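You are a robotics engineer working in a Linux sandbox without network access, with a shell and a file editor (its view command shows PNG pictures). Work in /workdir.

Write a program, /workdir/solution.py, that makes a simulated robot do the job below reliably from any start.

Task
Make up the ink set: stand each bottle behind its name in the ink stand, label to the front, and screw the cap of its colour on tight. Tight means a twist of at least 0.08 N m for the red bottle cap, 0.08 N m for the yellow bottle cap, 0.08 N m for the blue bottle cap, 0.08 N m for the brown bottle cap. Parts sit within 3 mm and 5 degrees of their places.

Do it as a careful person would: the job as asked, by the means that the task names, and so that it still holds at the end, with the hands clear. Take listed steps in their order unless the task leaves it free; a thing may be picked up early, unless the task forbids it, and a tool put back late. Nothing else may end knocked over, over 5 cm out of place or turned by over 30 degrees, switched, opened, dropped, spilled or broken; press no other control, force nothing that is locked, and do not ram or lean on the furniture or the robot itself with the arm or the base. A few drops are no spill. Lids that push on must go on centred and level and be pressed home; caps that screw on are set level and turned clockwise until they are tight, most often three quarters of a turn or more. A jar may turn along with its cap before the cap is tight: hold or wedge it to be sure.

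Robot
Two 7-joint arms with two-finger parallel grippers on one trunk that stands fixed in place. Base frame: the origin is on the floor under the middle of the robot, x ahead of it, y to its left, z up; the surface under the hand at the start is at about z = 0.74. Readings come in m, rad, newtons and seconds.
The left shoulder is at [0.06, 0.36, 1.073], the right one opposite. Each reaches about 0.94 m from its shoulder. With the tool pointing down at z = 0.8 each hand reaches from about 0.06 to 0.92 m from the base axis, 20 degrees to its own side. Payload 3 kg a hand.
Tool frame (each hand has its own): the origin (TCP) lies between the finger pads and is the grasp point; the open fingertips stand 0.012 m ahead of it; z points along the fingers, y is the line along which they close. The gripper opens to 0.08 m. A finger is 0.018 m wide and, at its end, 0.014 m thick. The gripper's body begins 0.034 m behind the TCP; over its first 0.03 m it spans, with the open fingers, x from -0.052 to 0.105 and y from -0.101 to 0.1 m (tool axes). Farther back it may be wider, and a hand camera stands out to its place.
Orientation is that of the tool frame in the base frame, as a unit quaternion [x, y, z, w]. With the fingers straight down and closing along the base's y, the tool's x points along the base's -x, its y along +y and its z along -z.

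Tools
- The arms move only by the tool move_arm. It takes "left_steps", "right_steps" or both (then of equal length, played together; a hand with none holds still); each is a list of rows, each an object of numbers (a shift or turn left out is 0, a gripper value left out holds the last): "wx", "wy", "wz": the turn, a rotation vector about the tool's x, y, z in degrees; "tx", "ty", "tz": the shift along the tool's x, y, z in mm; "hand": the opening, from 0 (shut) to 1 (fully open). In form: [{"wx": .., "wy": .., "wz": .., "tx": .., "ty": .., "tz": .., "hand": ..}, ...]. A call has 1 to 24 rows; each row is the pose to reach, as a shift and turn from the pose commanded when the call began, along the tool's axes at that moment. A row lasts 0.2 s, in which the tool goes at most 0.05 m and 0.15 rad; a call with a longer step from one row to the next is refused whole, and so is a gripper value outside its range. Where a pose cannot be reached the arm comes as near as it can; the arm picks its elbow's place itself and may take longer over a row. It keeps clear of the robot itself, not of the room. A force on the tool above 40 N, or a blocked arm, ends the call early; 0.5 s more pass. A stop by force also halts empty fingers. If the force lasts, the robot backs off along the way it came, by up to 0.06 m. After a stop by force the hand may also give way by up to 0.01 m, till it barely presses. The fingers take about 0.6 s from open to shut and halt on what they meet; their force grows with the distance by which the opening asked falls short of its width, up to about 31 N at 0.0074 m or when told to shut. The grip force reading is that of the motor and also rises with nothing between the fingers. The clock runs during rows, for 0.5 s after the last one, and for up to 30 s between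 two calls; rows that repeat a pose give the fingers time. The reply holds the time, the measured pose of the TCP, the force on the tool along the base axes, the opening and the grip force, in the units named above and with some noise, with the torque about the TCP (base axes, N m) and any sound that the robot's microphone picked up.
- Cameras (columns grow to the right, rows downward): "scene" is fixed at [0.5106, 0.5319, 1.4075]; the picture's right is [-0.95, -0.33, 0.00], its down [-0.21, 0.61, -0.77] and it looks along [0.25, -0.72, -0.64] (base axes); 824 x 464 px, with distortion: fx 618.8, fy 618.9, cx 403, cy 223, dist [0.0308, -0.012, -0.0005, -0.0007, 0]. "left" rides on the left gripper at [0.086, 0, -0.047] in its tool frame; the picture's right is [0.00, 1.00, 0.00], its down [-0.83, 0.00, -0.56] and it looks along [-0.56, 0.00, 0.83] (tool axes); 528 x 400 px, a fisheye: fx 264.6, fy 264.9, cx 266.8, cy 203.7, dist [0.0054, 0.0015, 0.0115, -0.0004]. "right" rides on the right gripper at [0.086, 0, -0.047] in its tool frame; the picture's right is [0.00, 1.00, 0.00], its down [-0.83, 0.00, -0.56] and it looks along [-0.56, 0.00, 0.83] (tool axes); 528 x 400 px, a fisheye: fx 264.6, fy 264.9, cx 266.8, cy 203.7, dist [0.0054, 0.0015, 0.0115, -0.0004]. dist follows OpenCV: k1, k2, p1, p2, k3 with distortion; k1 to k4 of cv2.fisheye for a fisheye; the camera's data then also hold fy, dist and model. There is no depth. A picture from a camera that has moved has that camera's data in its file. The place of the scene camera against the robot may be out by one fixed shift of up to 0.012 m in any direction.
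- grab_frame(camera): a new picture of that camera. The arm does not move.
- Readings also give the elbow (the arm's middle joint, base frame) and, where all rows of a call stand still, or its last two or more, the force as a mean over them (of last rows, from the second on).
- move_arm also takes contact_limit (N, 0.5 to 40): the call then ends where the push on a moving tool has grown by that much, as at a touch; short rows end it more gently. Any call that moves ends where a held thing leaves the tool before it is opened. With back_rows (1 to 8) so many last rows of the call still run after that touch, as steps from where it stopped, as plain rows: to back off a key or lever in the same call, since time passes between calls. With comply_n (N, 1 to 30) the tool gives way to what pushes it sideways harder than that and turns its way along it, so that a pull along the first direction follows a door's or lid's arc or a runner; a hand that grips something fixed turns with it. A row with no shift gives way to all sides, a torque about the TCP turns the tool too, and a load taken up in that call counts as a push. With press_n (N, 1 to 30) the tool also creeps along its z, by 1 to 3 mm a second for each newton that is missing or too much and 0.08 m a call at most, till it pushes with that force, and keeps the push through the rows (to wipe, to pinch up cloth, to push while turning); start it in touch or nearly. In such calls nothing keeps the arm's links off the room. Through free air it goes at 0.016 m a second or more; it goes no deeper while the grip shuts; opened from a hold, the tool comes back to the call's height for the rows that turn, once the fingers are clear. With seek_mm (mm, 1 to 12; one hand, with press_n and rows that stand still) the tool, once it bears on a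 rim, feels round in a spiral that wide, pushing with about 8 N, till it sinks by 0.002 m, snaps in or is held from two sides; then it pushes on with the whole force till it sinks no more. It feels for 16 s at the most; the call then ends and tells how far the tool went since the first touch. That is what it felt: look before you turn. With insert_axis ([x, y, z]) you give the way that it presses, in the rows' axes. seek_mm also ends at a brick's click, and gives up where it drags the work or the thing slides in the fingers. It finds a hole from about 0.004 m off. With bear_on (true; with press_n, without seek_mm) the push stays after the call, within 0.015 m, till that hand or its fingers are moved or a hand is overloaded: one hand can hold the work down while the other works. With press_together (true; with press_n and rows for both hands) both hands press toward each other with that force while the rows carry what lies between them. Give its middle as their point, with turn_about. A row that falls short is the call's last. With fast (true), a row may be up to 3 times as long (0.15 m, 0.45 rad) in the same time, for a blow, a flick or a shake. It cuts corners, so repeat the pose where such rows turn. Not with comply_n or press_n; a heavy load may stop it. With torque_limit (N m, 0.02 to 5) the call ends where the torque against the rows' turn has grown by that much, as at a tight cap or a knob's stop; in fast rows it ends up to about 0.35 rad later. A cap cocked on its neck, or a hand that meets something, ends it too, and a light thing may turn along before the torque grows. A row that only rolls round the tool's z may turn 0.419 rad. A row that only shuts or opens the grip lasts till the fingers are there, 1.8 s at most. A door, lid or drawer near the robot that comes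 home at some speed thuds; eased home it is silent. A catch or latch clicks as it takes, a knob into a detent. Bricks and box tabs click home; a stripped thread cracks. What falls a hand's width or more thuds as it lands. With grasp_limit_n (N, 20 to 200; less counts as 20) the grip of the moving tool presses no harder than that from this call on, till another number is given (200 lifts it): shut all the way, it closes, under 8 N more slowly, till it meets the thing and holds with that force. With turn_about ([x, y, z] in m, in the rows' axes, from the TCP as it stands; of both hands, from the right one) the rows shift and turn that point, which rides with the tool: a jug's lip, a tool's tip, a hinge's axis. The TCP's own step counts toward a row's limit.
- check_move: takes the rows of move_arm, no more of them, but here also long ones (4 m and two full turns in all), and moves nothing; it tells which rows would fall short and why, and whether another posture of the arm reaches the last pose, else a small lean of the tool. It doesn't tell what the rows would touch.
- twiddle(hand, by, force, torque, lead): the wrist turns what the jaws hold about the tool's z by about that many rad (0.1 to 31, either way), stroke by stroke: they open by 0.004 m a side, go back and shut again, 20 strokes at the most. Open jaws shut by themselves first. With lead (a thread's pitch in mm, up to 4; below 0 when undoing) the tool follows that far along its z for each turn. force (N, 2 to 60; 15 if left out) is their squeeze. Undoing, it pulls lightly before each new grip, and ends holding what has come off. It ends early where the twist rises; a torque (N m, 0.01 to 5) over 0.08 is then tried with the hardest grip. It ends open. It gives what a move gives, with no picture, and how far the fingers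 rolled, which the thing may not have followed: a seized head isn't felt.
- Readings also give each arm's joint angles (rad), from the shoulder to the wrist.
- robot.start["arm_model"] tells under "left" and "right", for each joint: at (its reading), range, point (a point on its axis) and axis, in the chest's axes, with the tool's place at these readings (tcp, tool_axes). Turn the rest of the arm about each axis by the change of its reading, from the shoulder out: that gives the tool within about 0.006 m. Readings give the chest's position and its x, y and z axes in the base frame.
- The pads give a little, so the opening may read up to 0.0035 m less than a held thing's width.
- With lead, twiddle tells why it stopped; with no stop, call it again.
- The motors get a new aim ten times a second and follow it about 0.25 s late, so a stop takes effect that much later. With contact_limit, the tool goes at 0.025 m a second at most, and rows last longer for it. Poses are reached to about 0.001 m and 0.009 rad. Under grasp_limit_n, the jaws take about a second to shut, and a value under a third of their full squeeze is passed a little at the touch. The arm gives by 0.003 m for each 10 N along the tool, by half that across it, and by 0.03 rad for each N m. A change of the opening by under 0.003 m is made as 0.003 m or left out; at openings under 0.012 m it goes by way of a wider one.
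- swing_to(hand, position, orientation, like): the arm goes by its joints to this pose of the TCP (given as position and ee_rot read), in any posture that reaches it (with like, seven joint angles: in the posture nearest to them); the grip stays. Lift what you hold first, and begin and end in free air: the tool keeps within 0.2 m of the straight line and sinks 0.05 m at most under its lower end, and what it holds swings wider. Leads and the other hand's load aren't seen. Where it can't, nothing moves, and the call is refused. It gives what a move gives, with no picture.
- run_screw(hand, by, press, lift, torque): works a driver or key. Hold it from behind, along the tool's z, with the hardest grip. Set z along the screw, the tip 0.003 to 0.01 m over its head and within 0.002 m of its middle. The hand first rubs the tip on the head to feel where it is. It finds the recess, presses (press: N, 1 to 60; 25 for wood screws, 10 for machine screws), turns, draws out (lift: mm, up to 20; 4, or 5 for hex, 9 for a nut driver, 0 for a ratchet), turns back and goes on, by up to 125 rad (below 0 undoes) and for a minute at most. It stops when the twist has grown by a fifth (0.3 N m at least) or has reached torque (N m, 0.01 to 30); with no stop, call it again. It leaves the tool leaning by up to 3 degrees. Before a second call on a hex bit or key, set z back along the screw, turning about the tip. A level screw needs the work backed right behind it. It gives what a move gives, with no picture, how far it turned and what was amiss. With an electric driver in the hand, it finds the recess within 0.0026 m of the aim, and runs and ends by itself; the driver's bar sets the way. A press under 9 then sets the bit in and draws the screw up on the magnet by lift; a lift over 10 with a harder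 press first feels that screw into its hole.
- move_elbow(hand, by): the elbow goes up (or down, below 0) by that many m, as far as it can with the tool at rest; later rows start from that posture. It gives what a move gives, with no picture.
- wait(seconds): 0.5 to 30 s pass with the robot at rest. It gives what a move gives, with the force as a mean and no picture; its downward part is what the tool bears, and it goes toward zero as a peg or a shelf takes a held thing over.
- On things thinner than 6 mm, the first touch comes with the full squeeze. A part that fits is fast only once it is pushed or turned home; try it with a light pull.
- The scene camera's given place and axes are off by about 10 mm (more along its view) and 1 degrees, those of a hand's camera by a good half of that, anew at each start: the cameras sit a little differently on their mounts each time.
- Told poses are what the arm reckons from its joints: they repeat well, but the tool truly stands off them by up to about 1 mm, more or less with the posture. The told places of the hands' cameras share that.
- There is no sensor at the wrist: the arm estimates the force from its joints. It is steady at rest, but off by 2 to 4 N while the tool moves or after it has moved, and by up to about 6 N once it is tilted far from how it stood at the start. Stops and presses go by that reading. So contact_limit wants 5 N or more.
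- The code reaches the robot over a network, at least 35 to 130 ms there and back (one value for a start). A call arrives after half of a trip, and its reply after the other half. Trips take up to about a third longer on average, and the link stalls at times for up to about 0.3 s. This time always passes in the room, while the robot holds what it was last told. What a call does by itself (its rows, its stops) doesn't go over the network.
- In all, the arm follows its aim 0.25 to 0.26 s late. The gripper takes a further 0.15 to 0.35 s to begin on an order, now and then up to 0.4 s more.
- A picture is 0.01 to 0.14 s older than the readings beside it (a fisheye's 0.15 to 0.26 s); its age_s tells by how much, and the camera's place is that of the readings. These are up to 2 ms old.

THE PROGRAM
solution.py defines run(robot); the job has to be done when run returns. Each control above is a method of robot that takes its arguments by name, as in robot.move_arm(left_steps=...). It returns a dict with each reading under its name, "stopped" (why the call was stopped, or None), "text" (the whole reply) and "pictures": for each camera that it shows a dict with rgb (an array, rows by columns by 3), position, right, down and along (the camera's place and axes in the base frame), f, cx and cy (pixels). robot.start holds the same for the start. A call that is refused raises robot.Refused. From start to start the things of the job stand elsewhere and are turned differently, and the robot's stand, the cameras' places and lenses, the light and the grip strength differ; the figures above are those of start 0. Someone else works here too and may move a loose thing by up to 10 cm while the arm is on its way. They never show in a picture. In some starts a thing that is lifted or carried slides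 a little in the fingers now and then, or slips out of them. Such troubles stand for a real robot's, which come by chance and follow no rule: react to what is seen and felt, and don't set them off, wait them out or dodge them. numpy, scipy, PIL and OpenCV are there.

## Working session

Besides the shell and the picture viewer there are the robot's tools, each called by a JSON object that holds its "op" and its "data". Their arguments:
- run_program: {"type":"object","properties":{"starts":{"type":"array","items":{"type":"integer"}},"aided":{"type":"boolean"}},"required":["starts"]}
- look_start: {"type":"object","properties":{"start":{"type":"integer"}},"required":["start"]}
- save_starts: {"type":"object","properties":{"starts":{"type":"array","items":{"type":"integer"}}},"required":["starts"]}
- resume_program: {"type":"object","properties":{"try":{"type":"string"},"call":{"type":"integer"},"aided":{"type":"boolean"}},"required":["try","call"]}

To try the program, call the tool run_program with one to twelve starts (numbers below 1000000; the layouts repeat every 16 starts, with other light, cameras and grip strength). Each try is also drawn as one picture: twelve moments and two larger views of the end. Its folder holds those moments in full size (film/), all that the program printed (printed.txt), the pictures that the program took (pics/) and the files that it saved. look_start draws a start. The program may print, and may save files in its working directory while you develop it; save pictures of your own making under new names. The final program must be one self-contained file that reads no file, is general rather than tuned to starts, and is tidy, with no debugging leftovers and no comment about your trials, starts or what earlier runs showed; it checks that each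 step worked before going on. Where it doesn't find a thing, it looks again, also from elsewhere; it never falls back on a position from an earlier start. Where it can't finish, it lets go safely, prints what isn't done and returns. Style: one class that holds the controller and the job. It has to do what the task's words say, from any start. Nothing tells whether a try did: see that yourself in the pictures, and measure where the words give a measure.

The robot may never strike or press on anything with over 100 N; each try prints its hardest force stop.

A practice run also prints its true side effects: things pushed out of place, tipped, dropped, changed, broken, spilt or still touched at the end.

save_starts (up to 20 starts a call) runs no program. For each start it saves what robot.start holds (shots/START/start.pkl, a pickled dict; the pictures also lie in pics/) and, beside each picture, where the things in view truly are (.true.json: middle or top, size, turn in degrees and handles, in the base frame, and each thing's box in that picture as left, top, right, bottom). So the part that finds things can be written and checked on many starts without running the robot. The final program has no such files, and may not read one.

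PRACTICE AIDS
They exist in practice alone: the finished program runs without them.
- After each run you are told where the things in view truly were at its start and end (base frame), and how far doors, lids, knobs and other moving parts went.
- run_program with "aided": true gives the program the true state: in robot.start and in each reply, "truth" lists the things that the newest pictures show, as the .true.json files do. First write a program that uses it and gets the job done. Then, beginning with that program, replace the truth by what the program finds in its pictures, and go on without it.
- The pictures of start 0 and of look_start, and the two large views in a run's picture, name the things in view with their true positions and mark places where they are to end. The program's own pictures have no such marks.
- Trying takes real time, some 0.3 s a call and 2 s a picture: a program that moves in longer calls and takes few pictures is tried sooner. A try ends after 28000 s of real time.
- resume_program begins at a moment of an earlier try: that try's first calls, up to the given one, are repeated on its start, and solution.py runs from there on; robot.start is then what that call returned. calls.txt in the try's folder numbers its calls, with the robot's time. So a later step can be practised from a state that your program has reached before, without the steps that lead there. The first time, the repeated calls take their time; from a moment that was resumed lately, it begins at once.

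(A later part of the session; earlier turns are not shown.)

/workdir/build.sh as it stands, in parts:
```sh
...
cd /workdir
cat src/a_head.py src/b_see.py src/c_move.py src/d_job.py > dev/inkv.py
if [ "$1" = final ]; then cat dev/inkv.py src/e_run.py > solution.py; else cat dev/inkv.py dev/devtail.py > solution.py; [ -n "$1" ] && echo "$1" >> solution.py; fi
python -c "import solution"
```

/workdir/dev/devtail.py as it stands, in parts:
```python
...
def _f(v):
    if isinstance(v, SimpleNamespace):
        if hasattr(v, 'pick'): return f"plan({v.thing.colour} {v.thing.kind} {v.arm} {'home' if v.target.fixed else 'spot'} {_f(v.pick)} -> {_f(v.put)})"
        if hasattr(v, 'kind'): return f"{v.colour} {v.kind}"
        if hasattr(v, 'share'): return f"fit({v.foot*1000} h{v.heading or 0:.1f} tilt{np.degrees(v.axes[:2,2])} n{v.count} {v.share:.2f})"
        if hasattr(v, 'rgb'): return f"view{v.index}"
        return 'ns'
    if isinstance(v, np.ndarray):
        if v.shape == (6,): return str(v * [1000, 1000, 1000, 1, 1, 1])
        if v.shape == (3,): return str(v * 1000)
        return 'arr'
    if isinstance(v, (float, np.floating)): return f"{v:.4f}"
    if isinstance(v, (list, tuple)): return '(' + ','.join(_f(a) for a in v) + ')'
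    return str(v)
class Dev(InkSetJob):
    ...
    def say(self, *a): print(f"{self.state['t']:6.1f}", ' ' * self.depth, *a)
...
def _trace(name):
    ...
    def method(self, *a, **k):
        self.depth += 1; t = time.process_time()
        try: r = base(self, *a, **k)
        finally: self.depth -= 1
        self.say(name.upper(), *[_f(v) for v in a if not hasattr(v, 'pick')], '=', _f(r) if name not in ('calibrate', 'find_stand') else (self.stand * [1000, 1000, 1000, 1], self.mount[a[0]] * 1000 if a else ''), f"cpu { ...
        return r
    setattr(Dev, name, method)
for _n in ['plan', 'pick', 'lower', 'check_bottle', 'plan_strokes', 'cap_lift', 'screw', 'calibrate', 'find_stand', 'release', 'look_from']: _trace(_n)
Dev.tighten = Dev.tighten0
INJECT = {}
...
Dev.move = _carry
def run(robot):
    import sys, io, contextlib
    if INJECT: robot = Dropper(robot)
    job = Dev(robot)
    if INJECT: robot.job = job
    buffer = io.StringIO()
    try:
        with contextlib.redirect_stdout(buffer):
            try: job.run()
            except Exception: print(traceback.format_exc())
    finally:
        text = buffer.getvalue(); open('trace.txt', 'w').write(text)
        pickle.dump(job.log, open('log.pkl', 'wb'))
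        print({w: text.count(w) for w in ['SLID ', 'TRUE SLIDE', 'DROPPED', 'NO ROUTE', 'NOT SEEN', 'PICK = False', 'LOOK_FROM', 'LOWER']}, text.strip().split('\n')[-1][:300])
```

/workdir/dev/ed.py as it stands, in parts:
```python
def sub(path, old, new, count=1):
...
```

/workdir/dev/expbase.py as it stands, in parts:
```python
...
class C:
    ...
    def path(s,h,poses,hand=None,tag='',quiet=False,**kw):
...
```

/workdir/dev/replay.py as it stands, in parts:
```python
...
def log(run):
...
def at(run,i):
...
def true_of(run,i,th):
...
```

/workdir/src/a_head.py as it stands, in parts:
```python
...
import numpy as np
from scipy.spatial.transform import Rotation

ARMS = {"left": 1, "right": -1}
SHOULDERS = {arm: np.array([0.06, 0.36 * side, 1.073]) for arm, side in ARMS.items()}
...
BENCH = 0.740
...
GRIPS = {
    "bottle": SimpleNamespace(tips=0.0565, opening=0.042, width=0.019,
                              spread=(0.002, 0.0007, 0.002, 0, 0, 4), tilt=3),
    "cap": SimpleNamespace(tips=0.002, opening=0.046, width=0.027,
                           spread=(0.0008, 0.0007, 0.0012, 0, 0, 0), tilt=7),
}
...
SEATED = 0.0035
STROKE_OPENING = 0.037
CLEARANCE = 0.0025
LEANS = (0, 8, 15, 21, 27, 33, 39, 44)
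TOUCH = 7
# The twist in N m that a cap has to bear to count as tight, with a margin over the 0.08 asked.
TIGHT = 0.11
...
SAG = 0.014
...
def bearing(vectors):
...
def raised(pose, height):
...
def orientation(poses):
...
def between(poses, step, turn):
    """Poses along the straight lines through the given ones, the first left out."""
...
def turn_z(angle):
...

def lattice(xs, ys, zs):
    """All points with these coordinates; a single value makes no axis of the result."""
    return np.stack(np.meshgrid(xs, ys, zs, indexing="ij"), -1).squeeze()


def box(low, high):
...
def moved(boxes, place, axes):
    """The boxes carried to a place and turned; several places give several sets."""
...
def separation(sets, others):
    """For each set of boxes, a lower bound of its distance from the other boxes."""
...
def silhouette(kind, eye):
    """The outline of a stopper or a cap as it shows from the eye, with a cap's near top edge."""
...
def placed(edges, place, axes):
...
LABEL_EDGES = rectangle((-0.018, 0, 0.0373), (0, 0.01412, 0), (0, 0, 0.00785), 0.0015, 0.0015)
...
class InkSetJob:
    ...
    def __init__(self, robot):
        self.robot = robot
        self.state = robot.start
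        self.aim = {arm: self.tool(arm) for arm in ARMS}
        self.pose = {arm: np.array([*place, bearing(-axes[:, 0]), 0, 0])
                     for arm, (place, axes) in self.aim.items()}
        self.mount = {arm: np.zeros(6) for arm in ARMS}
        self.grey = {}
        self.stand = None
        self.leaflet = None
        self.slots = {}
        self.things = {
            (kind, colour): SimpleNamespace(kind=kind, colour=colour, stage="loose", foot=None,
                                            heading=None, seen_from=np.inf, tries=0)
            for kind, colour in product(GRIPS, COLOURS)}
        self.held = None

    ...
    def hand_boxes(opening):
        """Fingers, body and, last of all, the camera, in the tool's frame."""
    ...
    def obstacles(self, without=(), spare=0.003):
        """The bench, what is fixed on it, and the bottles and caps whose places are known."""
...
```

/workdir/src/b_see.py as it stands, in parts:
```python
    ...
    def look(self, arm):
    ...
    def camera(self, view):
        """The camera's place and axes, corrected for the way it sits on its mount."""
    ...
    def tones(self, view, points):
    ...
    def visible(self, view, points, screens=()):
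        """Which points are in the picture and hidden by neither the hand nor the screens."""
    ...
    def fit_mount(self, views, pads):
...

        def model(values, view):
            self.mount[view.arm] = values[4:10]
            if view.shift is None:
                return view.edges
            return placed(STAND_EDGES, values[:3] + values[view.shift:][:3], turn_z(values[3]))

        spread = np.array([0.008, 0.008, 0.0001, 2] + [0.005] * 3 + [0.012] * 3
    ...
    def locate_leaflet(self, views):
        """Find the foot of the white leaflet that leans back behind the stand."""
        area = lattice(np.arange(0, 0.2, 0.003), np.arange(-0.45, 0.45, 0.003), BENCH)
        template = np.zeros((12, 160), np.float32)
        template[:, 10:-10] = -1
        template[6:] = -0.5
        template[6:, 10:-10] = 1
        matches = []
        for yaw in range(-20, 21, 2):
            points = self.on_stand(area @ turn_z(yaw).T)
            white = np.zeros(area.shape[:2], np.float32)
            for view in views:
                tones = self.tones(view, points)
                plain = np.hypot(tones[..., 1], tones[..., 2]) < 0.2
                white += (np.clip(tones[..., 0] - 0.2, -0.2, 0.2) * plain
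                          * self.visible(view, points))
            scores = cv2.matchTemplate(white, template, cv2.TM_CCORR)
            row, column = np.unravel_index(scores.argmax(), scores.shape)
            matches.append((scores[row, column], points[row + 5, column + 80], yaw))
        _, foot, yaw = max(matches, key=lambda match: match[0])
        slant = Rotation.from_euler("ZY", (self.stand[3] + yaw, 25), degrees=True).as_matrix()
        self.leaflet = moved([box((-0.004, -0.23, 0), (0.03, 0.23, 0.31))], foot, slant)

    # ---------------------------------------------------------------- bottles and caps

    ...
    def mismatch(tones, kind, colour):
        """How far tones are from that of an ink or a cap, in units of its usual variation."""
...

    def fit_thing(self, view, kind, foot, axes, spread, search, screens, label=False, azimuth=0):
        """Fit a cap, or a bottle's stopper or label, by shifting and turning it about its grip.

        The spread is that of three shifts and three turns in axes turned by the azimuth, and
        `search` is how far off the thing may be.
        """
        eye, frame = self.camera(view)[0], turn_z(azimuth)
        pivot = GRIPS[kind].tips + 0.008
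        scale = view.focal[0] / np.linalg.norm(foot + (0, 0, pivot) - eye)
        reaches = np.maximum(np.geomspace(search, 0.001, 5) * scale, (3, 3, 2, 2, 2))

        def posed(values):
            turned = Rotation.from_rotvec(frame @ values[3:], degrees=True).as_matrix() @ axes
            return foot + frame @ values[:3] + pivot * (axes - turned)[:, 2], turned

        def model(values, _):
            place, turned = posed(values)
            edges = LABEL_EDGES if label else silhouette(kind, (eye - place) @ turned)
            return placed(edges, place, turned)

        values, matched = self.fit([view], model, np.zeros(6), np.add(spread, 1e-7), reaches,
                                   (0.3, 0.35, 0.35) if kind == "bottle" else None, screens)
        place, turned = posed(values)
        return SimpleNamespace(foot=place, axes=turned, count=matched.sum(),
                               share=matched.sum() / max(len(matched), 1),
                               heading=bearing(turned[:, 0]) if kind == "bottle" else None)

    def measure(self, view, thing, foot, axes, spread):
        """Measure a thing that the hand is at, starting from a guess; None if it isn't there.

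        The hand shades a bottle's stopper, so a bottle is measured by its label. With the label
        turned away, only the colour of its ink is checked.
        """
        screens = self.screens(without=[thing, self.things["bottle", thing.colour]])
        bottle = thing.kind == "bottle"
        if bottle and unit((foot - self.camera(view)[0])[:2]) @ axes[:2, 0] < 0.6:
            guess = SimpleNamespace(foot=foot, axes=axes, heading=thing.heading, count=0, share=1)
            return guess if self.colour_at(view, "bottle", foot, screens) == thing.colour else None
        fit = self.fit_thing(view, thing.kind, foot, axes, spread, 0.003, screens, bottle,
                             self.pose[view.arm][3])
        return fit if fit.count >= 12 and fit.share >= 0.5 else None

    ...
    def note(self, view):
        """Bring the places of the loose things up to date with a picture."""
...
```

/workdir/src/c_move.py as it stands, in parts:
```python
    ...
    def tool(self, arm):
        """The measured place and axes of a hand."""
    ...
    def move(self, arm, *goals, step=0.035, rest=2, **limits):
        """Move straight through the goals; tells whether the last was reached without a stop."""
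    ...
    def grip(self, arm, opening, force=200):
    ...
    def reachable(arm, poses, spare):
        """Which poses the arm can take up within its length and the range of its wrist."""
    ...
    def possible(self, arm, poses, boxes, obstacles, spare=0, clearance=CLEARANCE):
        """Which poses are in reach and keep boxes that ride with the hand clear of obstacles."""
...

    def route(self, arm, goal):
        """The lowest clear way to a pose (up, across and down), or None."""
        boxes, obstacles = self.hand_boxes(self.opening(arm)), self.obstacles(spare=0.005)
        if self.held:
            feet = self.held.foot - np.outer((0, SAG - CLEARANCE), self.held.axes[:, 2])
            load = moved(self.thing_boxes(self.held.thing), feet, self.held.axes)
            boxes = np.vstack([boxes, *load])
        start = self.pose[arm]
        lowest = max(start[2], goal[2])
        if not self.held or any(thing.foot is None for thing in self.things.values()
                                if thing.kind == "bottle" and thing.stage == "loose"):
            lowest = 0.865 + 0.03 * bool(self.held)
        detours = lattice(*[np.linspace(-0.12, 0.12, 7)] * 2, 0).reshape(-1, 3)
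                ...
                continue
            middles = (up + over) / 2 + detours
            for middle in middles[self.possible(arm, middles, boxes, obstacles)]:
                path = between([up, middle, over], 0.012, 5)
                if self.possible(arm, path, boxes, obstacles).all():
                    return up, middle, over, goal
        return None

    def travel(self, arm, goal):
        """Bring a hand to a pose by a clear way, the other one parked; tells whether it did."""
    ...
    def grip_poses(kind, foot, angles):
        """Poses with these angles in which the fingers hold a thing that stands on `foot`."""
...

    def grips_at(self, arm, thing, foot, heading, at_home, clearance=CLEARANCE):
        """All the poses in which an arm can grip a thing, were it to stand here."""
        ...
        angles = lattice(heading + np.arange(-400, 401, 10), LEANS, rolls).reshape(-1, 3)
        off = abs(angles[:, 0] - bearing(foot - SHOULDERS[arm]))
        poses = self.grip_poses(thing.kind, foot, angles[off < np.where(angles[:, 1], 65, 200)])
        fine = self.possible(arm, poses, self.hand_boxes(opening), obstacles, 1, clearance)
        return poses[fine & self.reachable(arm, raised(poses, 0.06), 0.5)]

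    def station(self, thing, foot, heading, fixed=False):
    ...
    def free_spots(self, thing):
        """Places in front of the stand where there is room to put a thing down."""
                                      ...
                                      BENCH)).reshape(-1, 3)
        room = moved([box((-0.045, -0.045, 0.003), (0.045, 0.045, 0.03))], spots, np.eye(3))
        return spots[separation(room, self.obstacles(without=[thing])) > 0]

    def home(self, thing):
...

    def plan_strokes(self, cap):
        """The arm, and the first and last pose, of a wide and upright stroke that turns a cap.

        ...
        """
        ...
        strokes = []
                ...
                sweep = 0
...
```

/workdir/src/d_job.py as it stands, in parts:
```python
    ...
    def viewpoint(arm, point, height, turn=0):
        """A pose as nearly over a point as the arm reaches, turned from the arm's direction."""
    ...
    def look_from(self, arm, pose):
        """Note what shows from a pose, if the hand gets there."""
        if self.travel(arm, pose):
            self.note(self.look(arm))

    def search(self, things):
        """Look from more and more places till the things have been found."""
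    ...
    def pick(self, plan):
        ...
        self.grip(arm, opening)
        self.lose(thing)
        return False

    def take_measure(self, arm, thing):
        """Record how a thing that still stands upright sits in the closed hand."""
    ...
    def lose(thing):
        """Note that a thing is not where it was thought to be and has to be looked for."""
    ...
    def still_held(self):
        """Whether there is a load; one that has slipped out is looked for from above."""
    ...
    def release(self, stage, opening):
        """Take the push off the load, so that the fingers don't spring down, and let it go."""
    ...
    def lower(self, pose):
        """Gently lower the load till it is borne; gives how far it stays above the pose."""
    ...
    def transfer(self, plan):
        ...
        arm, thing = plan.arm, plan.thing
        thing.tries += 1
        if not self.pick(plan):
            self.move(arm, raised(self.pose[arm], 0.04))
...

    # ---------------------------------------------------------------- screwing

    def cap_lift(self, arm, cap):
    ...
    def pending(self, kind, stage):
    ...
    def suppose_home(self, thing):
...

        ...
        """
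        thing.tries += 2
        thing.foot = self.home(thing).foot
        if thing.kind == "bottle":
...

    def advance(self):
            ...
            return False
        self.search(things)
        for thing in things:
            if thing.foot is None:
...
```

View /workdir/pics/m.png

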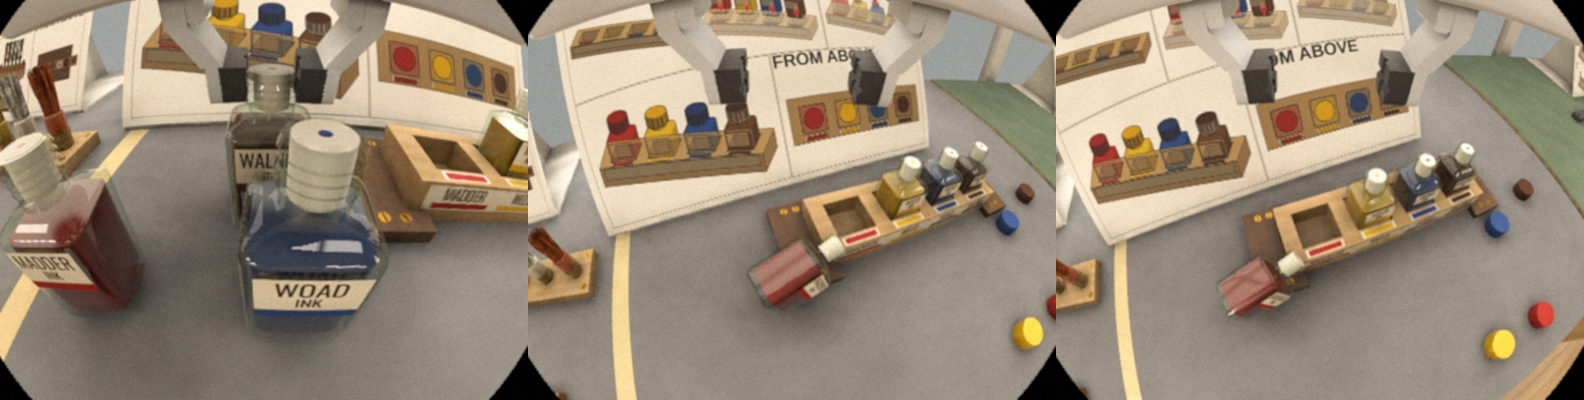

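```bash
cd /workdir && cp -r src src_v22 && cat > /tmp/e.py <<'E'
import sys; sys.path.insert(0,'dev')
from ed import *
A,B,C,D=('src/a_head.py','src/b_see.py','src/c_move.py','src/d_job.py')
sub(A,'''STROKE_OPENING = 0.037
''','''STROKE_OPENING = 0.037
# A toppled bottle is laid straight by its body and stood up by its neck: the grips' distances
# from its foot, and the opening for both.
BY_BODY, BY_NECK, WIDE_OPENING = 0.04, 0.073, 0.056
''')
sub(A,'''def lattice(''','''def tipped(azimuth, tilt):
    """Axes whose z is tilted from upright toward the azimuth, with y level."""
    angles = np.stack(np.broadcast_arrays(azimuth, tilt), -1)
    return Rotation.from_euler("ZY", angles, degrees=True).as_matrix()


def lattice(''')
sub(A,'''heading=None, seen_from=np.inf, tries=0)''','''heading=None, seen_from=np.inf, fell_at=None, tries=0)''')
sub(A,'''from scipy.spatial''','''from scipy.ndimage import gaussian_filter, maximum_filter
from scipy.spatial''')
sub(B,'''        slant = Rotation.from_euler("ZY", (self.stand[3] + yaw, 25), degrees=True).as_matrix()
        self.leaflet = moved([box((-0.004, -0.23, 0), (0.03, 0.23, 0.31))], foot, slant)
''','''        self.leaflet = moved([box((-0.004, -0.23, 0), (0.03, 0.23, 0.31))], foot,
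                             tipped(self.stand[3] + yaw, 25))
''')
sub(B,'def fit_thing(self, view, kind,','def fit_thing(self, views, kind,')
sub(B,'''        eye, frame = self.camera(view)[0], turn_z(azimuth)
        pivot = GRIPS[kind].tips + 0.008
        scale = view.focal[0] / np.linalg.norm(foot + (0, 0, pivot) - eye)
''','''        frame, pivot = turn_z(azimuth), GRIPS[kind].tips + 0.008
        scale = views[0].focal[0] / np.linalg.norm(foot + pivot * axes[:, 2] - views[0].place)
''')
sub(B,'''        def model(values, _):
            place, turned = posed(values)
            edges = LABEL_EDGES if label else silhouette(kind, (eye - place) @ turned)
            return placed(edges, place, turned)

        values, matched = self.fit([view], model,''','''        def model(values, view):
            place, turned = posed(values)
            eye = (self.camera(view)[0] - place) @ turned
            return placed(LABEL_EDGES if label else silhouette(kind, eye), place, turned)

        values, matched = self.fit(views, model,''')
sub(B,'self.fit_thing(view,','self.fit_thing([view],',5)
open(B,'a').write('''
    def locate_toppled(self, views, bottle):
        """The foot and axes of a bottle that has toppled where it fell, or None.

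        Its stopper is a small space that looks white from all sides, with its ink next to it.
        """
        screens = self.screens()

        def agreement(points, looks_right):
            seen = np.array([self.visible(view, points, screens) for view in views])
            right = np.array([looks_right(self.tones(view, points)) for view in views])
            return (seen * right).sum(0) / np.maximum(seen.sum(0), 2)

        around = np.arange(-0.11, 0.11, 0.003)
        space = lattice(around, around, np.arange(0.006, 0.07, 0.003)) + (*bottle.fell_at, BENCH)
        white = agreement(space, lambda tones: (tones[..., 0] > 0.15)
                          & (np.hypot(tones[..., 1], tones[..., 2]) < 0.2))
        blobs = gaussian_filter(white, 1.5) - gaussian_filter(white, 4)
        peaks = (blobs == maximum_filter(blobs, 5)) & (blobs > 0.15)
        lies = tipped(*lattice(np.arange(0, 360, 6), np.arange(40, 111, 10), 0).reshape(-1, 3).T[:2])
        ink = lattice(*[(-0.012, 0, 0.012)] * 2, np.linspace(-0.058, -0.022, 5)).reshape(-1, 3)
        finds = []
        for stopper, blob in zip(space[peaks], blobs[peaks]):
            points = stopper + ink @ np.swapaxes(lies, 1, 2)
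            inky = agreement(points, lambda tones: self.mismatch(tones, "bottle", bottle.colour) < 3.5)
            scores = inky.mean(1) * (points[..., 2].min(1) > BENCH)
            axes = lies[scores.argmax()]
            fit = self.fit_thing(views, "bottle", stopper - 0.063 * axes[:, 2], axes,
                                 (0.003, 0.003, 0.003, 0, 8, 5), 0.004, screens,
                                 azimuth=bearing(axes[:, 2]))
            finds.append((scores.max() * fit.share, fit.foot, fit.axes))
        best = max(finds, key=lambda find: find[0], default=(0,))
        return best[1:] if best[0] > 0.2 else None
''')
sub(C,'''            middles = (up + over) / 2 + detours
            for middle in middles[self.possible(arm, middles, boxes, obstacles)]:
                path''','''            middles = (up + over) / 2 + detours
            middles = middles[self.possible(arm, middles, boxes, obstacles)]
            if self.held:
                middles = sorted(middles, key=lambda middle: self.overhang([up, middle, over]))
            for middle in middles:
                path''')
sub(C,'''    def route(self, arm, goal):
        """The lowest clear way to a pose (up, across and down), or None."""
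''','''    def bare(self, points, half, without=()):
        """Under which points the bench is bare for this far to each side."""
        room = moved([box((-half, -half, 0.003), (half, half, 0.03))],
                     points * (1, 1, 0) + (0, 0, BENCH), np.eye(3))
        return separation(room, self.obstacles(without)) > 0

    def overhang(self, poses):
        """For how many centimetres a way through these poses leads over other things."""
        return np.sum(~self.bare(between(poses, 0.01, np.inf)[:, :3], 0.028))

    def route(self, arm, goal):
        """The lowest clear way to a pose (up, across and down), or None.

        A load is kept over the bare bench as far as it can be.
        """
''')
sub(C,'''        room = moved([box((-0.045, -0.045, 0.003), (0.045, 0.045, 0.03))], spots, np.eye(3))
        return spots[separation(room, self.obstacles(without=[thing])) > 0]
''','''        return spots[self.bare(spots, 0.045, without=[thing])]
''')
sub(C,'''        off = abs(angles[:, 0] - bearing(foot - SHOULDERS[arm]))
        poses = self.grip_poses(thing.kind, foot, angles[off < np.where(angles[:, 1], 65, 200)])
        fine = self.possible(arm, poses, self.hand_boxes(opening), obstacles, 1, clearance)
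        return poses[fine & self.reachable(arm, raised(poses, 0.06), 0.5)]
''','''        return self.usable(arm, self.grip_poses(thing.kind, foot, angles), opening, obstacles,
                           clearance)
''')
sub(C,'''    def grips_at(''','''    def usable(self, arm, poses, opening, obstacles, clearance=CLEARANCE):
        """Those of the poses to which an open hand can come down, upright or leant outward."""
        off = abs(poses[:, 3] - bearing(poses[:, :3] - SHOULDERS[arm]))
        poses = poses[off < np.where(poses[:, 4], 65, 200)]
        fine = self.possible(arm, poses, self.hand_boxes(opening), obstacles, 1, clearance)
        return poses[fine & self.reachable(arm, raised(poses, 0.06), 0.5)]

    def grips_at(''')
sub(C,'''    def plan_strokes(''','''    def grips_along(self, arm, lie, distance):
        """The poses that grip a bottle this far from its foot, and its axis in the tool's frame.

        A lie is the bottle's foot and axes.
        """
        foot, axes = lie
        angles = lattice(bearing(axes[:, 1]) + np.arange(-450, 451, 180), np.arange(0, 46, 5),
                         (0, 180 * ARMS[arm])).reshape(-1, 3)
        poses = np.hstack([np.tile(foot + distance * axes[:, 2], (len(angles), 1)), angles])
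        poses = self.usable(arm, poses, WIDE_OPENING, self.obstacles())
        return poses, axes[:, 2] @ orientation(poses) if len(poses) else np.zeros((0, 3))

    def plan_turn(self, source, target, distance):
        """The way for one hand to take a bottle from one lie to about another, or None."""
        for arm in sorted(ARMS, key=lambda arm: np.linalg.norm(source[0] - SHOULDERS[arm])):
            picks, held = self.grips_along(arm, source, distance)
            puts, wanted = self.grips_along(arm, target, distance)
            errors = np.degrees(np.linalg.norm(held[:, None] - wanted, axis=-1))
            if (errors < 12).any():
                costs = errors + (picks[:, None, 4] + puts[:, 4]) / 8 + 90 * (errors >= 12)
                pick, put = np.unravel_index(costs.argmin(), costs.shape)
                return SimpleNamespace(arm=arm, lie=source, pick=picks[pick], put=puts[put])
        return None

    def plan_righting(self, bottle, lie):
        """Plan to stand a toppled bottle up or, failing that, to lay it so that this can be done.

        A hand that is leant by 45 degrees stands up a bottle that lies with its neck toward the
        robot, by half a roll.
        """
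        spots = self.free_spots(bottle)
        spots = spots[np.argsort(np.linalg.norm(spots - lie[0], axis=1))]
        for spot, azimuth in product(spots[:12], (0, -30, 30)):
            plan = self.plan_turn(lie, (spot, turn_z(azimuth)), BY_NECK)
            if plan:
                return plan
        for spot, azimuth in product(spots, (0, -30, 30)):
            flat = spot + turn_z(azimuth) @ (0.035, 0, 0.018), tipped(azimuth, -90)
            if self.plan_turn(flat, (spot, turn_z(azimuth)), BY_NECK):
                return self.plan_turn(lie, flat, BY_BODY)
        return None

    def plan_strokes(''')
sub(D,'''        """Note what shows from a pose, if the hand gets there."""
        if self.travel(arm, pose):
            self.note(self.look(arm))
''','''        """Note what shows from a pose; gives the picture, or None if the hand can't get there."""
        if not self.travel(arm, pose):
            return None
        view = self.look(arm)
        self.note(view)
        return view
''')
sub(D,'''            self.lose(thing)
            self.grip(arm, GRIPS[thing.kind].opening)
''','''            self.lose(thing)
            thing.fell_at = self.pose[arm][:2]
            self.grip(arm, GRIPS[thing.kind].opening)
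''')
sub(D,'''    # ---------------------------------------------------------------- screwing
''','''    def turn_over(self, bottle, plan):
        """Grip a toppled bottle and put it down the way that the plan has it."""
        arm, (foot, turn) = plan.arm, plan.lie
        self.grip(arm, WIDE_OPENING)
        if not (self.travel(arm, raised(plan.pick, 0.06))
                and self.move(arm, plan.pick, contact_limit=TOUCH)):
            return
        self.grip(arm, 0)
        place, axes = self.tool(arm)
        bottle.stage = "held"
        self.held = SimpleNamespace(arm=arm, thing=bottle, foot=(foot - place) @ axes,
                                    axes=axes.T @ turn)
        for pose in (plan.put, plan.pick):
            if self.still_held() and self.travel(arm, raised(pose, SAG + 0.003)):
                self.lower(pose)
                self.release("loose", WIDE_OPENING)
                self.lose(bottle)
                bottle.fell_at = pose[:2]

    def stand_up(self, bottle):
        """Look from all sides at where a bottle fell and, if it has toppled, stand it up."""
        for _ in range(5):
            arm, views = "left" if bottle.fell_at[1] > -0.05 else "right", []
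            for turn in ARMS[arm] * np.array([0, 90, -90, -180]):
                views.append(self.look_from(
                    arm, self.viewpoint(arm, np.append(bottle.fell_at, 0), 0.88, turn)))
                if bottle.foot is not None:
                    return
            views = list(filter(None, views))
            lie = len(views) > 1 and self.locate_toppled(views, bottle)
            plan = lie and self.plan_righting(bottle, lie)
            if not plan:
                return
            self.turn_over(bottle, plan)

    # ---------------------------------------------------------------- screwing
''')
sub(D,'''        self.search(things)
        for thing in things:''','''        for bottle in bottles:
            if bottle.foot is None and bottle.fell_at is not None:
                self.stand_up(bottle)
        self.search(things)
        for thing in things:''')
sub(D,'''        thing.tries += 2
        thing.foot = self.home''','''        thing.tries += 1
        thing.foot = self.home''')
# dev
T='dev/devtail.py'
sub(T,"        if hasattr(v, 'pick'): return","        if hasattr(v, 'lie'): return f'turn({v.arm} {_f(v.pick)} -> {_f(v.put)})'\n        if hasattr(v, 'pick'): return")
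sub(T,"        return 'arr'","        if v.shape == (3, 3): return f'az {bearing(v[:, 2]):.0f} tilt {np.degrees(np.arccos(v[2, 2])):.0f}'\n        return 'arr'")
sub(T,"if name == 'plan' else","if name in ('plan', 'plan_righting', 'locate_toppled') else")
sub(T,"'look_from']","'look_from', 'locate_toppled', 'plan_righting', 'turn_over', 'stand_up']")
sub(T,"def run(robot):",'''_advance = Dev.advance
def _adv(self):
    if INJECT.get('nocaps') and not self.pending('bottle', 'loose'): return False
    return _advance(self)
Dev.advance = _adv
_locate = Dev.locate_toppled
def _loc(self, views, bottle):
    name = dict(red='madder', yellow='weld', blue='woad', brown='walnut')[bottle.colour]
    T = [t for v in views for t in self.log[v.index][1].get('truth', []) if t['name'].startswith(name)]
    self.say('TRUE LIE', bottle.colour, [v.index for v in views], [(t['centre'], t['tilt'], t['yaw']) for t in T[:1]])
    r = _locate(self, views, bottle)
    if r: self.say('centre', _f(r[0] + 0.035 * r[1][:, 2]))
    return r
Dev.locate_toppled = _loc
def run(robot):''')
sub(T,"'LOOK_FROM', 'LOWER']}","'LOOK_FROM', 'LOWER', 'TURN_OVER']}")
E
python /tmp/e.py && ./build.sh "INJECT.update(cap=0, bottle=4, rows=(0.55,0.97), nocaps=1)" && cat > /tmp/p.py <<'E'
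import sys,time; sys.path.insert(0,'dev')
from replay import *
for run,i,fell,col in (('022_start207',(57,58,59,60,70,71),(0.755,0.168),'red'),('021_start91',(26,27,28,30,41),(0.72,0.202),'brown')):
    vs=[]
    for k in i:
        j,v=at(run,k); vs.append(v)
    b=j.things['bottle',col]; b.fell_at=np.array(fell)
    t=time.time(); r=j.locate_toppled(vs,b); print(time.time()-t, true_of(run,i[0],b))
    if r:
        print(r[0]+0.035*r[1][:,2], bearing(r[1][:,2]), np.degrees(np.arccos(r[1][2,2])))
        t=time.time(); print(j.plan_righting(b,r), time.time()-t)
E
python /tmp/p.py
```

```text
5.659447193145752 None
[0.75 0.17 0.77] -82.02327641228611 68.0447519498259
namespace(arm='left', lie=(array([0.74, 0.2 , 0.76]), array([[ 0.05,  0.99,  0.13],
       [-0.37,  0.14, -0.92],
       [-0.93, -0.  ,  0.37]])), pick=array([  0.75,   0.16,   0.77, -82.04,   0.  ,   0.  ]), put=array([  0.7 ,   0.23,   0.76,   0.  ,  20.  , 180.  ])) 0.3581554889678955
2.734081506729126 {'name': 'walnut ink bottle', 'centre': [0.698, 0.247, 0.775], 'size': [0.036, 0.036, 0.07], 'yaw': -124.0, 'tilt': 49, 'foot_top_z': [0.739, 0.812]}
[0.7  0.24 0.77] 145.36318139686315 48.75510919010376
None 0.5191855430603027
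```

{"op": "run_program", "data": {"starts": [213,214,215,216], "aided": true}}

```text
start 213: the program ran to its end; ended at 250 s after 139 calls; force stops 0; side effects: ink madder is still touched; picture: runs/023_start213/film.png
truly, at the start (base frame, m): madder ink bottle middle [0.595, 0.221, 0.775], turned -78.0 degrees; weld ink bottle middle [0.64, 0.018, 0.775], turned 90.0 degrees; woad ink bottle middle [0.616, 0.125, 0.775], turned -85.0 degrees; walnut ink bottle middle [0.766, 0.24, 0.775], turned -70.0 degrees; red bottle cap middle [0.678, -0.217, 0.748], turned -115.0 degrees; yellow bottle cap middle [0.715, -0.096, 0.748], turned -152.0 degrees; blue bottle cap middle [0.761, -0.201, 0.748], turned -146.0 degrees; brown bottle cap middle [0.616, -0.12, 0.748], turned -62.0 degrees; ink stand middle [0.78, 0.03, 0.754], turned -90.0 degrees; pine brush head middle [0.8, 0.378, 0.786], turned -90.0 degrees; brush yoke middle [0.67, 0.47, 0.745], turned -87.0 degrees; hemp brush head middle [0.8, 0.419, 0.786], turned -90.0 degrees; flax brush head middle [0.8, 0.46, 0.786], turned -90.0 degrees
truly, at the end (base frame, m): madder ink bottle middle [0.767, 0.269, 0.91], turned -8.0 degrees; weld ink bottle middle [0.723, 0.039, 0.775], turned -162.0 degrees; woad ink bottle middle [0.73, -0.019, 0.775], turned -89.0 degrees; walnut ink bottle middle [0.766, 0.24, 0.775], turned -70.0 degrees; red bottle cap middle [0.678, -0.217, 0.748], turned -115.0 degrees; yellow bottle cap middle [0.715, -0.096, 0.748], turned -152.0 degrees; blue bottle cap middle [0.761, -0.201, 0.748], turned -146.0 degrees; brown bottle cap middle [0.616, -0.12, 0.748], turned -62.0 degrees; pine brush head middle [0.8, 0.378, 0.786], turned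 -90.0 degrees; hemp brush head middle [0.8, 0.419, 0.786], turned -90.0 degrees; flax brush head middle [0.8, 0.46, 0.786], turned -90.0 degrees; heather brush head middle [0.8, 0.501, 0.786], turned -90.0 degrees; ink stand middle [0.79, 0.053, 0.759], turned -70.0 degrees; brush yoke middle [0.67, 0.47, 0.745], turned -87.0 degrees; rush brush head middle [0.8, 0.542, 0.786], turned -90.0 degrees; ink set leaflet middle [0.96, -0.007, 0.873], turned -101.0 degrees
{'SLID ': 0, 'TRUE SLIDE': 0, 'DROPPED': 3, 'NO ROUTE': 0, 'NOT SEEN': 0, 'PICK = False': 0, 'LOOK_FROM': 16, 'LOWER': 0, 'TURN_OVER': 1} KeyError: 'step'

start 214: the program ran to its end; ended at 1220 s after 654 calls; force stops 0; side effects: ink woad cap on the floor; picture: runs/023_start214/film.png
truly, at the start (base frame, m): madder ink bottle middle [0.64, 0.274, 0.775], turned -63.0 degrees; weld ink bottle middle [0.63, 0.062, 0.775], turned 86.0 degrees; woad ink bottle middle [0.555, 0.076, 0.775], turned -57.0 degrees; walnut ink bottle middle [0.618, 0.152, 0.775], turned -63.0 degrees; red bottle cap middle [0.728, -0.161, 0.748], turned 138.0 degrees; yellow bottle cap middle [0.603, -0.01, 0.748], turned -32.0 degrees; blue bottle cap middle [0.561, -0.149, 0.748], turned -42.0 degrees; brown bottle cap middle [0.631, -0.157, 0.748], turned -88.0 degrees; pine brush head middle [0.75, 0.378, 0.786], turned -90.0 degrees; ink stand middle [0.73, 0.03, 0.754], turned -90.0 degrees; hemp brush head middle [0.75, 0.419, 0.786], turned -90.0 degrees; flax brush head middle [0.75, 0.46, 0.786], turned -90.0 degrees; brush yoke middle [0.62, 0.47, 0.745], turned -87.0 degrees; ink set leaflet middle [0.898, -0.025, 0.873], turned -85.0 degrees
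truly, at the end (base frame, m): madder ink bottle middle [0.73, 0.109, 0.783], turned -90.0 degrees; weld ink bottle middle [0.732, 0.053, 0.8], turned -99.0 degrees; woad ink bottle middle [0.73, 0.005, 0.783], turned -91.0 degrees; walnut ink bottle middle [0.73, -0.047, 0.783], turned -90.0 degrees; red bottle cap middle [0.728, -0.161, 0.748], turned 138.0 degrees; yellow bottle cap middle [0.603, -0.01, 0.748], turned -32.0 degrees; brown bottle cap middle [0.631, -0.157, 0.748], turned -88.0 degrees; brush yoke middle [0.62, 0.47, 0.745], turned -87.0 degrees; grooved cheek middle [0.56, -0.635, 0.75], turned -90.0 degrees; grooved cheek middle [0.608, -0.635, 0.75], turned 90.0 degrees; flax brush head middle [0.75, 0.46, 0.786], turned -90.0 degrees; heather brush head middle [0.75, 0.501, 0.786], turned -90.0 degrees; mould divider middle [0.69, -0.565, 0.75], turned -87.0 degrees; hemp brush head middle [0.75, 0.419, 0.786], turned -90.0 degrees; rush brush head middle [0.75, 0.542, 0.786], turned -90.0 degrees; pine brush head middle [0.75, 0.378, 0.786], turned -90.0 degrees
{'SLID ': 0, 'TRUE SLIDE': 0, 'DROPPED': 4, 'NO ROUTE': 0, 'NOT SEEN': 0, 'PICK = False': 7, 'LOOK_FROM': 192, 'LOWER': 4, 'TURN_OVER': 2} Not done: the yellow bottle is not in its pocket; the blue bottle is not in its pocket; the red cap is not screwed on tight; the yellow cap is not screwed on tight; the blue cap is not screwed on tight; the brown cap is not screwed on tight

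start 215: the program ran to its end; ended at 199 s after 101 calls; force stops 0; side effects: none; picture: runs/023_start215/film.png
truly, at the start (base frame, m): madder ink bottle middle [0.771, 0.314, 0.775], turned -107.0 degrees; weld ink bottle middle [0.738, 0.083, 0.775], turned -97.0 degrees; woad ink bottle middle [0.684, 0.223, 0.775], turned -108.0 degrees; walnut ink bottle middle [0.842, 0.288, 0.775], turned -31.0 degrees; red bottle cap middle [0.799, -0.156, 0.748], turned 117.0 degrees; yellow bottle cap middle [0.736, -0.069, 0.748], turned 17.0 degrees; blue bottle cap middle [0.793, -0.23, 0.748], turned 31.0 degrees; brown bottle cap middle [0.677, -0.169, 0.748], turned -114.0 degrees; mould divider middle [0.79, -0.565, 0.75], turned -87.0 degrees; grooved cheek middle [0.66, -0.635, 0.75], turned -90.0 degrees; grooved cheek middle [0.708, -0.635, 0.75], turned 90.0 degrees; mould divider middle [0.79, -0.612, 0.75], turned -92.0 degrees
truly, at the end (base frame, m): madder ink bottle middle [0.771, 0.314, 0.775], turned -107.0 degrees; weld ink bottle middle [0.761, 0.061, 0.758], turned -32.0 degrees; woad ink bottle middle [0.684, 0.223, 0.775], turned -108.0 degrees; walnut ink bottle middle [0.842, 0.288, 0.775], turned -31.0 degrees; red bottle cap middle [0.799, -0.156, 0.748], turned 117.0 degrees; yellow bottle cap middle [0.736, -0.069, 0.748], turned 17.0 degrees; blue bottle cap middle [0.793, -0.23, 0.748], turned 31.0 degrees; brown bottle cap middle [0.677, -0.169, 0.748], turned -114.0 degrees; pine brush head middle [0.85, 0.378, 0.786], turned -90.0 degrees; hemp brush head middle [0.85, 0.419, 0.786], turned -90.0 degrees; flax brush head middle [0.85, 0.46, 0.786], turned -90.0 degrees; ink set leaflet middle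 [1.013, 0.127, 0.873], turned -84.0 degrees; heather brush head middle [0.85, 0.501, 0.786], turned -90.0 degrees; brush yoke middle [0.72, 0.47, 0.745], turned -87.0 degrees; ink stand middle [0.831, 0.03, 0.754], turned -90.0 degrees; rush brush head middle [0.85, 0.542, 0.786], turned -90.0 degrees
{'SLID ': 0, 'TRUE SLIDE': 0, 'DROPPED': 1, 'NO ROUTE': 0, 'NOT SEEN': 0, 'PICK = False': 0, 'LOOK_FROM': 16, 'LOWER': 0, 'TURN_OVER': 1} KeyError: 'step'

start 216: the program ran to its end; ended at 672 s after 362 calls; force stops 0; side effects: ink walnut is still touched; picture: runs/023_start216/film.png
truly, at the start (base frame, m): madder ink bottle middle [0.601, 0.28, 0.775], turned -64.0 degrees; weld ink bottle middle [0.619, 0.035, 0.775], turned -90.0 degrees; woad ink bottle middle [0.707, 0.153, 0.775], turned -158.0 degrees; walnut ink bottle middle [0.678, 0.302, 0.775], turned -113.0 degrees; red bottle cap middle [0.674, -0.158, 0.748], turned -79.0 degrees; yellow bottle cap middle [0.697, 0.017, 0.748], turned 152.0 degrees; blue bottle cap middle [0.817, -0.133, 0.748], turned -107.0 degrees; brown bottle cap middle [0.645, -0.066, 0.748], turned -60.0 degrees; pine brush head middle [0.8, 0.428, 0.786], turned -90.0 degrees; hemp brush head middle [0.8, 0.469, 0.786], turned -90.0 degrees; brush yoke middle [0.67, 0.52, 0.745], turned -87.0 degrees; flax brush head middle [0.8, 0.51, 0.786], turned -90.0 degrees; ink stand middle [0.78, 0.08, 0.754], turned -90.0 degrees; heather brush head middle [0.8, 0.551, 0.786], turned -90.0 degrees
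truly, at the end (base frame, m): madder ink bottle middle [0.754, 0.154, 0.803], turned -87.0 degrees; weld ink bottle middle [0.677, 0.104, 0.758], turned -115.0 degrees; woad ink bottle middle [0.779, 0.054, 0.783], turned -90.0 degrees; walnut ink bottle middle [0.663, -0.039, 0.879], turned 146.0 degrees; red bottle cap middle [0.674, -0.158, 0.748], turned -79.0 degrees; yellow bottle cap middle [0.649, 0.034, 0.748], turned 162.0 degrees; blue bottle cap middle [0.817, -0.133, 0.748], turned -107.0 degrees; brown bottle cap middle [0.645, -0.066, 0.748], turned -60.0 degrees; ink stand middle [0.78, 0.08, 0.754], turned -90.0 degrees; ink set leaflet middle [0.973, 0.09, 0.873], turned -95.0 degrees; grooved cheek middle [0.61, -0.585, 0.75], turned -90.0 degrees; grooved cheek middle [0.658, -0.585, 0.75], turned 90.0 degrees; mould divider middle [0.74, -0.515, 0.75], turned -87.0 degrees; mould divider middle [0.74, -0.562, 0.75], turned -92.0 degrees; mould divider middle [0.74, -0.609, 0.75], turned -88.0 degrees; mould divider middle [0.74, -0.656, 0.75], turned -94.0 degrees
{'SLID ': 0, 'TRUE SLIDE': 0, 'DROPPED': 5, 'NO ROUTE': 0, 'NOT SEEN': 0, 'PICK = False': 0, 'LOOK_FROM': 102, 'LOWER': 0, 'TURN_OVER': 2} KeyError: 'step'
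```

```bash
cd /workdir && for s in 213 214 215 216; do echo == $s; grep -E "INJECTED|TRUE LIE|LOCATE|centre|PLAN_RIGHT|TURN_OVER|NO ROUTE|MOVE|LOWER|RELEASE|in (turn_over|stand_up|advance|park|let_go)" runs/023_start$s/trace.txt | grep -v "injected drop" | cut -c1-200 | head -${N:-26}; done
```

```text
== 213
  93.6  INJECTED yellow bottle hand [-41.2  15.1 852.8] [(array([-57. ,   8.7, 775. ]), 0, -162.0)]
 115.1  INJECTED blue bottle hand [ -1.  -26.1 853.5] [(array([-49.9, -49.3, 775. ]), 0, -89.0)]
 141.7  INJECTED red bottle hand [ -0.1  79.5 853. ] [(array([ -0.1,  65.8, 787. ]), 48, -90.0)]
 169.7   TRUE LIE red [26, 27, 28, 29] [([0.78, 0.096, 0.787], 48, -90.0)]
 169.7   LOCATE_TOPPLED (view26,view27,view28,view29) red bottle = ([772.7 128.2 772.6],az -80 tilt 56) cpu 2.1
 169.7   centre [777.5  99.6 792.1]
 169.7   PLAN_RIGHTING red bottle ([772.7 128.2 772.6],az -80 tilt 56) = turn(left [778.2  95.5 794.9  99.4   0.  180. ] -> [675.2 130.4 758.    0.   35.  180. ]) cpu 0.3
 196.9    INJECTED red bottle hand [-105.1   99.3  775.8] [(array([-99.2,  99.6, 758. ]), 90, 105.0)]
 210.1    MOVE left False [778.2  95.5 811.9  99.4   0.  180. ] err [ 0.4 -1.   6.6] [ 0.3 -0.1 -0.7] F [-3.2, 1.8, 9.8] Tz -0.03 op 0.0357  
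 210.1   TURN_OVER red bottle = None 
 213.7    MOVE left False [780.1 109.7 880.  -19.2   0.    0. ] err [ -1.4 -10.3  -7.2] [ -0.3   0.2 -43.4] F [-0.6, -0.6, -2.5] Tz -0.13 op 0.0357  
 230.1   TRUE LIE red [30, 31, 32] [([0.782, 0.116, 0.86], 53, 71.0)]
 230.1   LOCATE_TOPPLED (view30,view31,view32) red bottle = None cpu 1.6
  File "solution.py", line 1511, in advance
  File "solution.py", line 905, in park
== 214
 112.9  INJECTED yellow bottle hand [  0.8  26.6 853.6] [(array([ -7.9,  26.5, 803. ]), 2, -105.0)]
 139.2   TRUE LIE yellow [19, 20, 21, 22] [([0.722, 0.057, 0.803], 2, -105.0)]
 139.2   LOCATE_TOPPLED (view19,view20,view21,view22) yellow bottle = None cpu 2.4
 216.8  INJECTED blue bottle hand [ -0.7 -27.2 851.9] [(array([  0.3, -26.5, 783. ]), 0, -90.0)]
 251.8   TRUE LIE yellow [42, 43, 44, 45] [([0.722, 0.057, 0.803], 2, -106.0)]
 251.8   LOCATE_TOPPLED (view42,view43,view44,view45) yellow bottle = ([718.7  66.6 780.5],az -72 tilt 77) cpu 2.4
 251.8   centre [729.1  34.2 788.5]
 251.8   PLAN_RIGHTING yellow bottle ([718.7  66.6 780.5],az -72 tilt 77) = None cpu 0.3
 276.3   TRUE LIE blue [46, 47, 48, 49] [([0.73, 0.004, 0.783], 0, -90.0)]
 276.3   LOCATE_TOPPLED (view46,view47,view48,view49) blue bottle = None cpu 2.2
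 396.4  INJECTED brown bottle hand [  0.  -78.6 853.1] [(array([ 12.4, -78.5, 786. ]), 52, -90.0)]
 432.5   TRUE LIE brown [79, 80, 81, 82] [([0.742, -0.048, 0.786], 52, -90.0)]
 432.5   LOCATE_TOPPLED (view79,view80,view81,view82) brown bottle = ([713.5 -44.1 764. ],az -4 tilt 52) cpu 2.9
 432.5   centre [741.1 -46.1 785.4]
 432.5   PLAN_RIGHTING brown bottle ([713.5 -44.1 764. ],az -4 tilt 52) = turn(right [771.1 -48.3 808.7  -4.6   0.    0. ] -> [629.5 -89.3 813.    0.   45.    0. ]) cpu 0.0
 456.6    INJECTED brown bottle hand [-100.  -120.1  829.9] [(array([-151.3, -176.9,  763. ]), 90, -36.0)]
 465.1   TURN_OVER brown bottle = None 
 483.4   TRUE LIE brown [84, 85, 86, 87] [([0.578, -0.146, 0.763], 90, -36.0)]
 483.4   LOCATE_TOPPLED (view84,view85,view86,view87) brown bottle = ([ 599.  -117.8  760.5],az -127 tilt 86) cpu 1.8
 483.4   centre [ 578.2 -145.9  762.7]
 483.4   PLAN_RIGHTING brown bottle ([ 599.  -117.8  760.5],az -127 tilt 86) = turn(right [ 555.7 -176.3  765.2   53.5   30.     0. ] -> [ 589.5  -89.2  813.     0.    45.  -180. ]) cpu 0.0
 512.4     MOVE right False [ 589.5  -89.2  810.     0.    45.  -180. ] err [-0.8 -0.   6.1] [-0.2 -0.2 -0.2] F [0.6, 0.1, 0.6] Tz -0.19 op 0.0186 stopped in row 13 (right hand): the force on the tool
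 512.4    LOWER [ 589.5  -89.2  813.     0.    45.  -180. ] = 0.0031 
 516.0    RELEASE loose 0.0560 = None 
 516.0   TURN_OVER brown bottle = None 
 587.8   MOVE left False [729.6 108.4 813.1   0.3  -0.2   0. ] err [0.4 0.1 3.1] [-0.   0.1 -0.2] F [0.2, -0.5, 1.3] Tz 0.07 op 0.0188 stopped in row 19 (left hand): the force on the tool changed by a
== 215
  98.2  INJECTED yellow bottle hand [  0.   26.1 854. ] [(array([ -0.2,  25.7, 783. ]), 0, -90.0)]
 126.0   TRUE LIE yellow [18, 19, 20, 21] [([0.83, 0.056, 0.783], 0, -90.0)]
 126.0   LOCATE_TOPPLED (view18,view19,view20,view21) yellow bottle = ([822.6 114.6 779.7],az -84 tilt 62) cpu 2.5
 126.0   centre [825.9  83.7 795.9]
 126.0   PLAN_RIGHTING yellow bottle ([822.6 114.6 779.7],az -84 tilt 62) = turn(left [826.4  79.3 798.3 -83.8  25.    0. ] -> [745.2  70.6 758.    0.    0.  180. ]) cpu 0.3
 144.6    INJECTED yellow bottle hand [-105.5   41.9  818.3] [(array([-100.2,   42.3,  775. ]), 1, -143.0)]
 158.4    MOVE left False [826.4  79.3 815.3 -83.8  25.    0. ] err [-27.6  -0.8   1.7] [ 4.1 -7.  -8.9] F [0.7, 2.0, -2.5] Tz -0.19 op 0.0 stopped in row 9 (left hand): the held thing left the tool; 
 158.4   TURN_OVER yellow bottle = None 
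 177.7   TRUE LIE yellow [22, 23, 24, 25] [([0.761, 0.061, 0.758], 90, -32.0)]
 177.7   LOCATE_TOPPLED (view22,view23,view24,view25) yellow bottle = ([744.2  33.2 746.7],az 60 tilt 77) cpu 2.6
 177.7   centre [761.4  62.7 754.5]
 177.7   PLAN_RIGHTING yellow bottle ([744.2  33.2 746.7],az 60 tilt 77) = None cpu 0.3
  File "solution.py", line 1511, in advance
  File "solution.py", line 905, in park
== 216
 106.3  INJECTED yellow bottle hand [ -0.1  25.6 853.6] [(array([-101.8,   23.1,  758. ]), 90, -115.0)]
 133.2   TRUE LIE yellow [20, 21, 22, 23] [([0.678, 0.103, 0.758], 90, -115.0)]
 133.2   LOCATE_TOPPLED (view20,view21,view22,view23) yellow bottle = None cpu 1.3
 244.7  INJECTED blue bottle hand [ -1.1 -26.9 854.8] [(array([ -1. , -26.2, 783. ]), 0, -90.0)]
 273.0   TRUE LIE blue [52, 53, 54, 55] [([0.779, 0.054, 0.783], 0, -90.0)]
 273.0   LOCATE_TOPPLED (view52,view53,view54,view55) blue bottle = None cpu 2.1
 386.2  INJECTED red bottle hand [ -0.4  79.5 854.6] [(array([-25.7,  73.9, 803. ]), 0, -87.0)]
 413.7   TRUE LIE red [84, 85, 86, 87] [([0.754, 0.154, 0.803], 0, -87.0)]
 413.7   LOCATE_TOPPLED (view84,view85,view86,view87) red bottle = None cpu 1.9
 530.1  INJECTED brown bottle hand [ -0.8 -78.7 854.9] [(array([ -94.2, -104.9,  758. ]), 90, 55.0)]
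 558.1   TRUE LIE brown [116, 117, 118, 119] [([0.686, -0.025, 0.758], 90, 55.0)]
 558.1   LOCATE_TOPPLED (view116,view117,view118,view119) brown bottle = ([725.8 -12.9 756.6],az -161 tilt 73) cpu 2.2
 558.1   centre [694.2 -24.1 766.7]
 558.1   PLAN_RIGHTING brown bottle ([725.8 -12.9 756.6],az -161 tilt 73) = turn(right [ 659.9  -36.2  777.7   19.5   40.  -180. ] -> [699.8  99.9 813.    0.   35.    0. ]) cpu 0.0
 584.8   TURN_OVER brown bottle = None 
 613.6   TRUE LIE brown [121, 122, 123, 124] [([0.697, -0.022, 0.76], 101, 17.0)]
 613.6   LOCATE_TOPPLED (view121,view122,view123,view124) brown bottle = ([730.7 -14.2 764.8],az -166 tilt 98) cpu 1.9
 613.6   centre [697.1 -22.8 760. ]
 613.6   PLAN_RIGHTING brown bottle ([730.7 -14.2 764.8],az -166 tilt 98) = turn(left [692.3 -24.  759.3  14.3  30.  180. ] -> [695.5 102.4 758.  -30.   30.  180. ]) cpu 0.5
 641.7    MOVE left False [695.5 102.4 775.  -30.   30.  180. ] err [ 0.9 -1.1 18.6] [-0.3 -0.5  0.2] F [0.9, 2.0, 35.8] Tz 0.15 op 0.0356  
 645.8    MOVE left False [692.3 -24.  776.3  14.3  30.  180. ] err [ -1.2   1.  -18.3] [ 0.3  0.5 -0.1] F [0.7, 0.9, 1.4] Tz -0.04 op 0.0356  
 645.8   TURN_OVER brown bottle = None 
 671.4   TRUE LIE brown [125, 126, 127, 128] [([0.656, -0.034, 0.879], 68, -33.0)]
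 671.4   LOCATE_TOPPLED (view125,view126,view127,view128) brown bottle = None cpu 2.9
  File "solution.py", line 1511, in advance
  File "solution.py", line 905, in park
```

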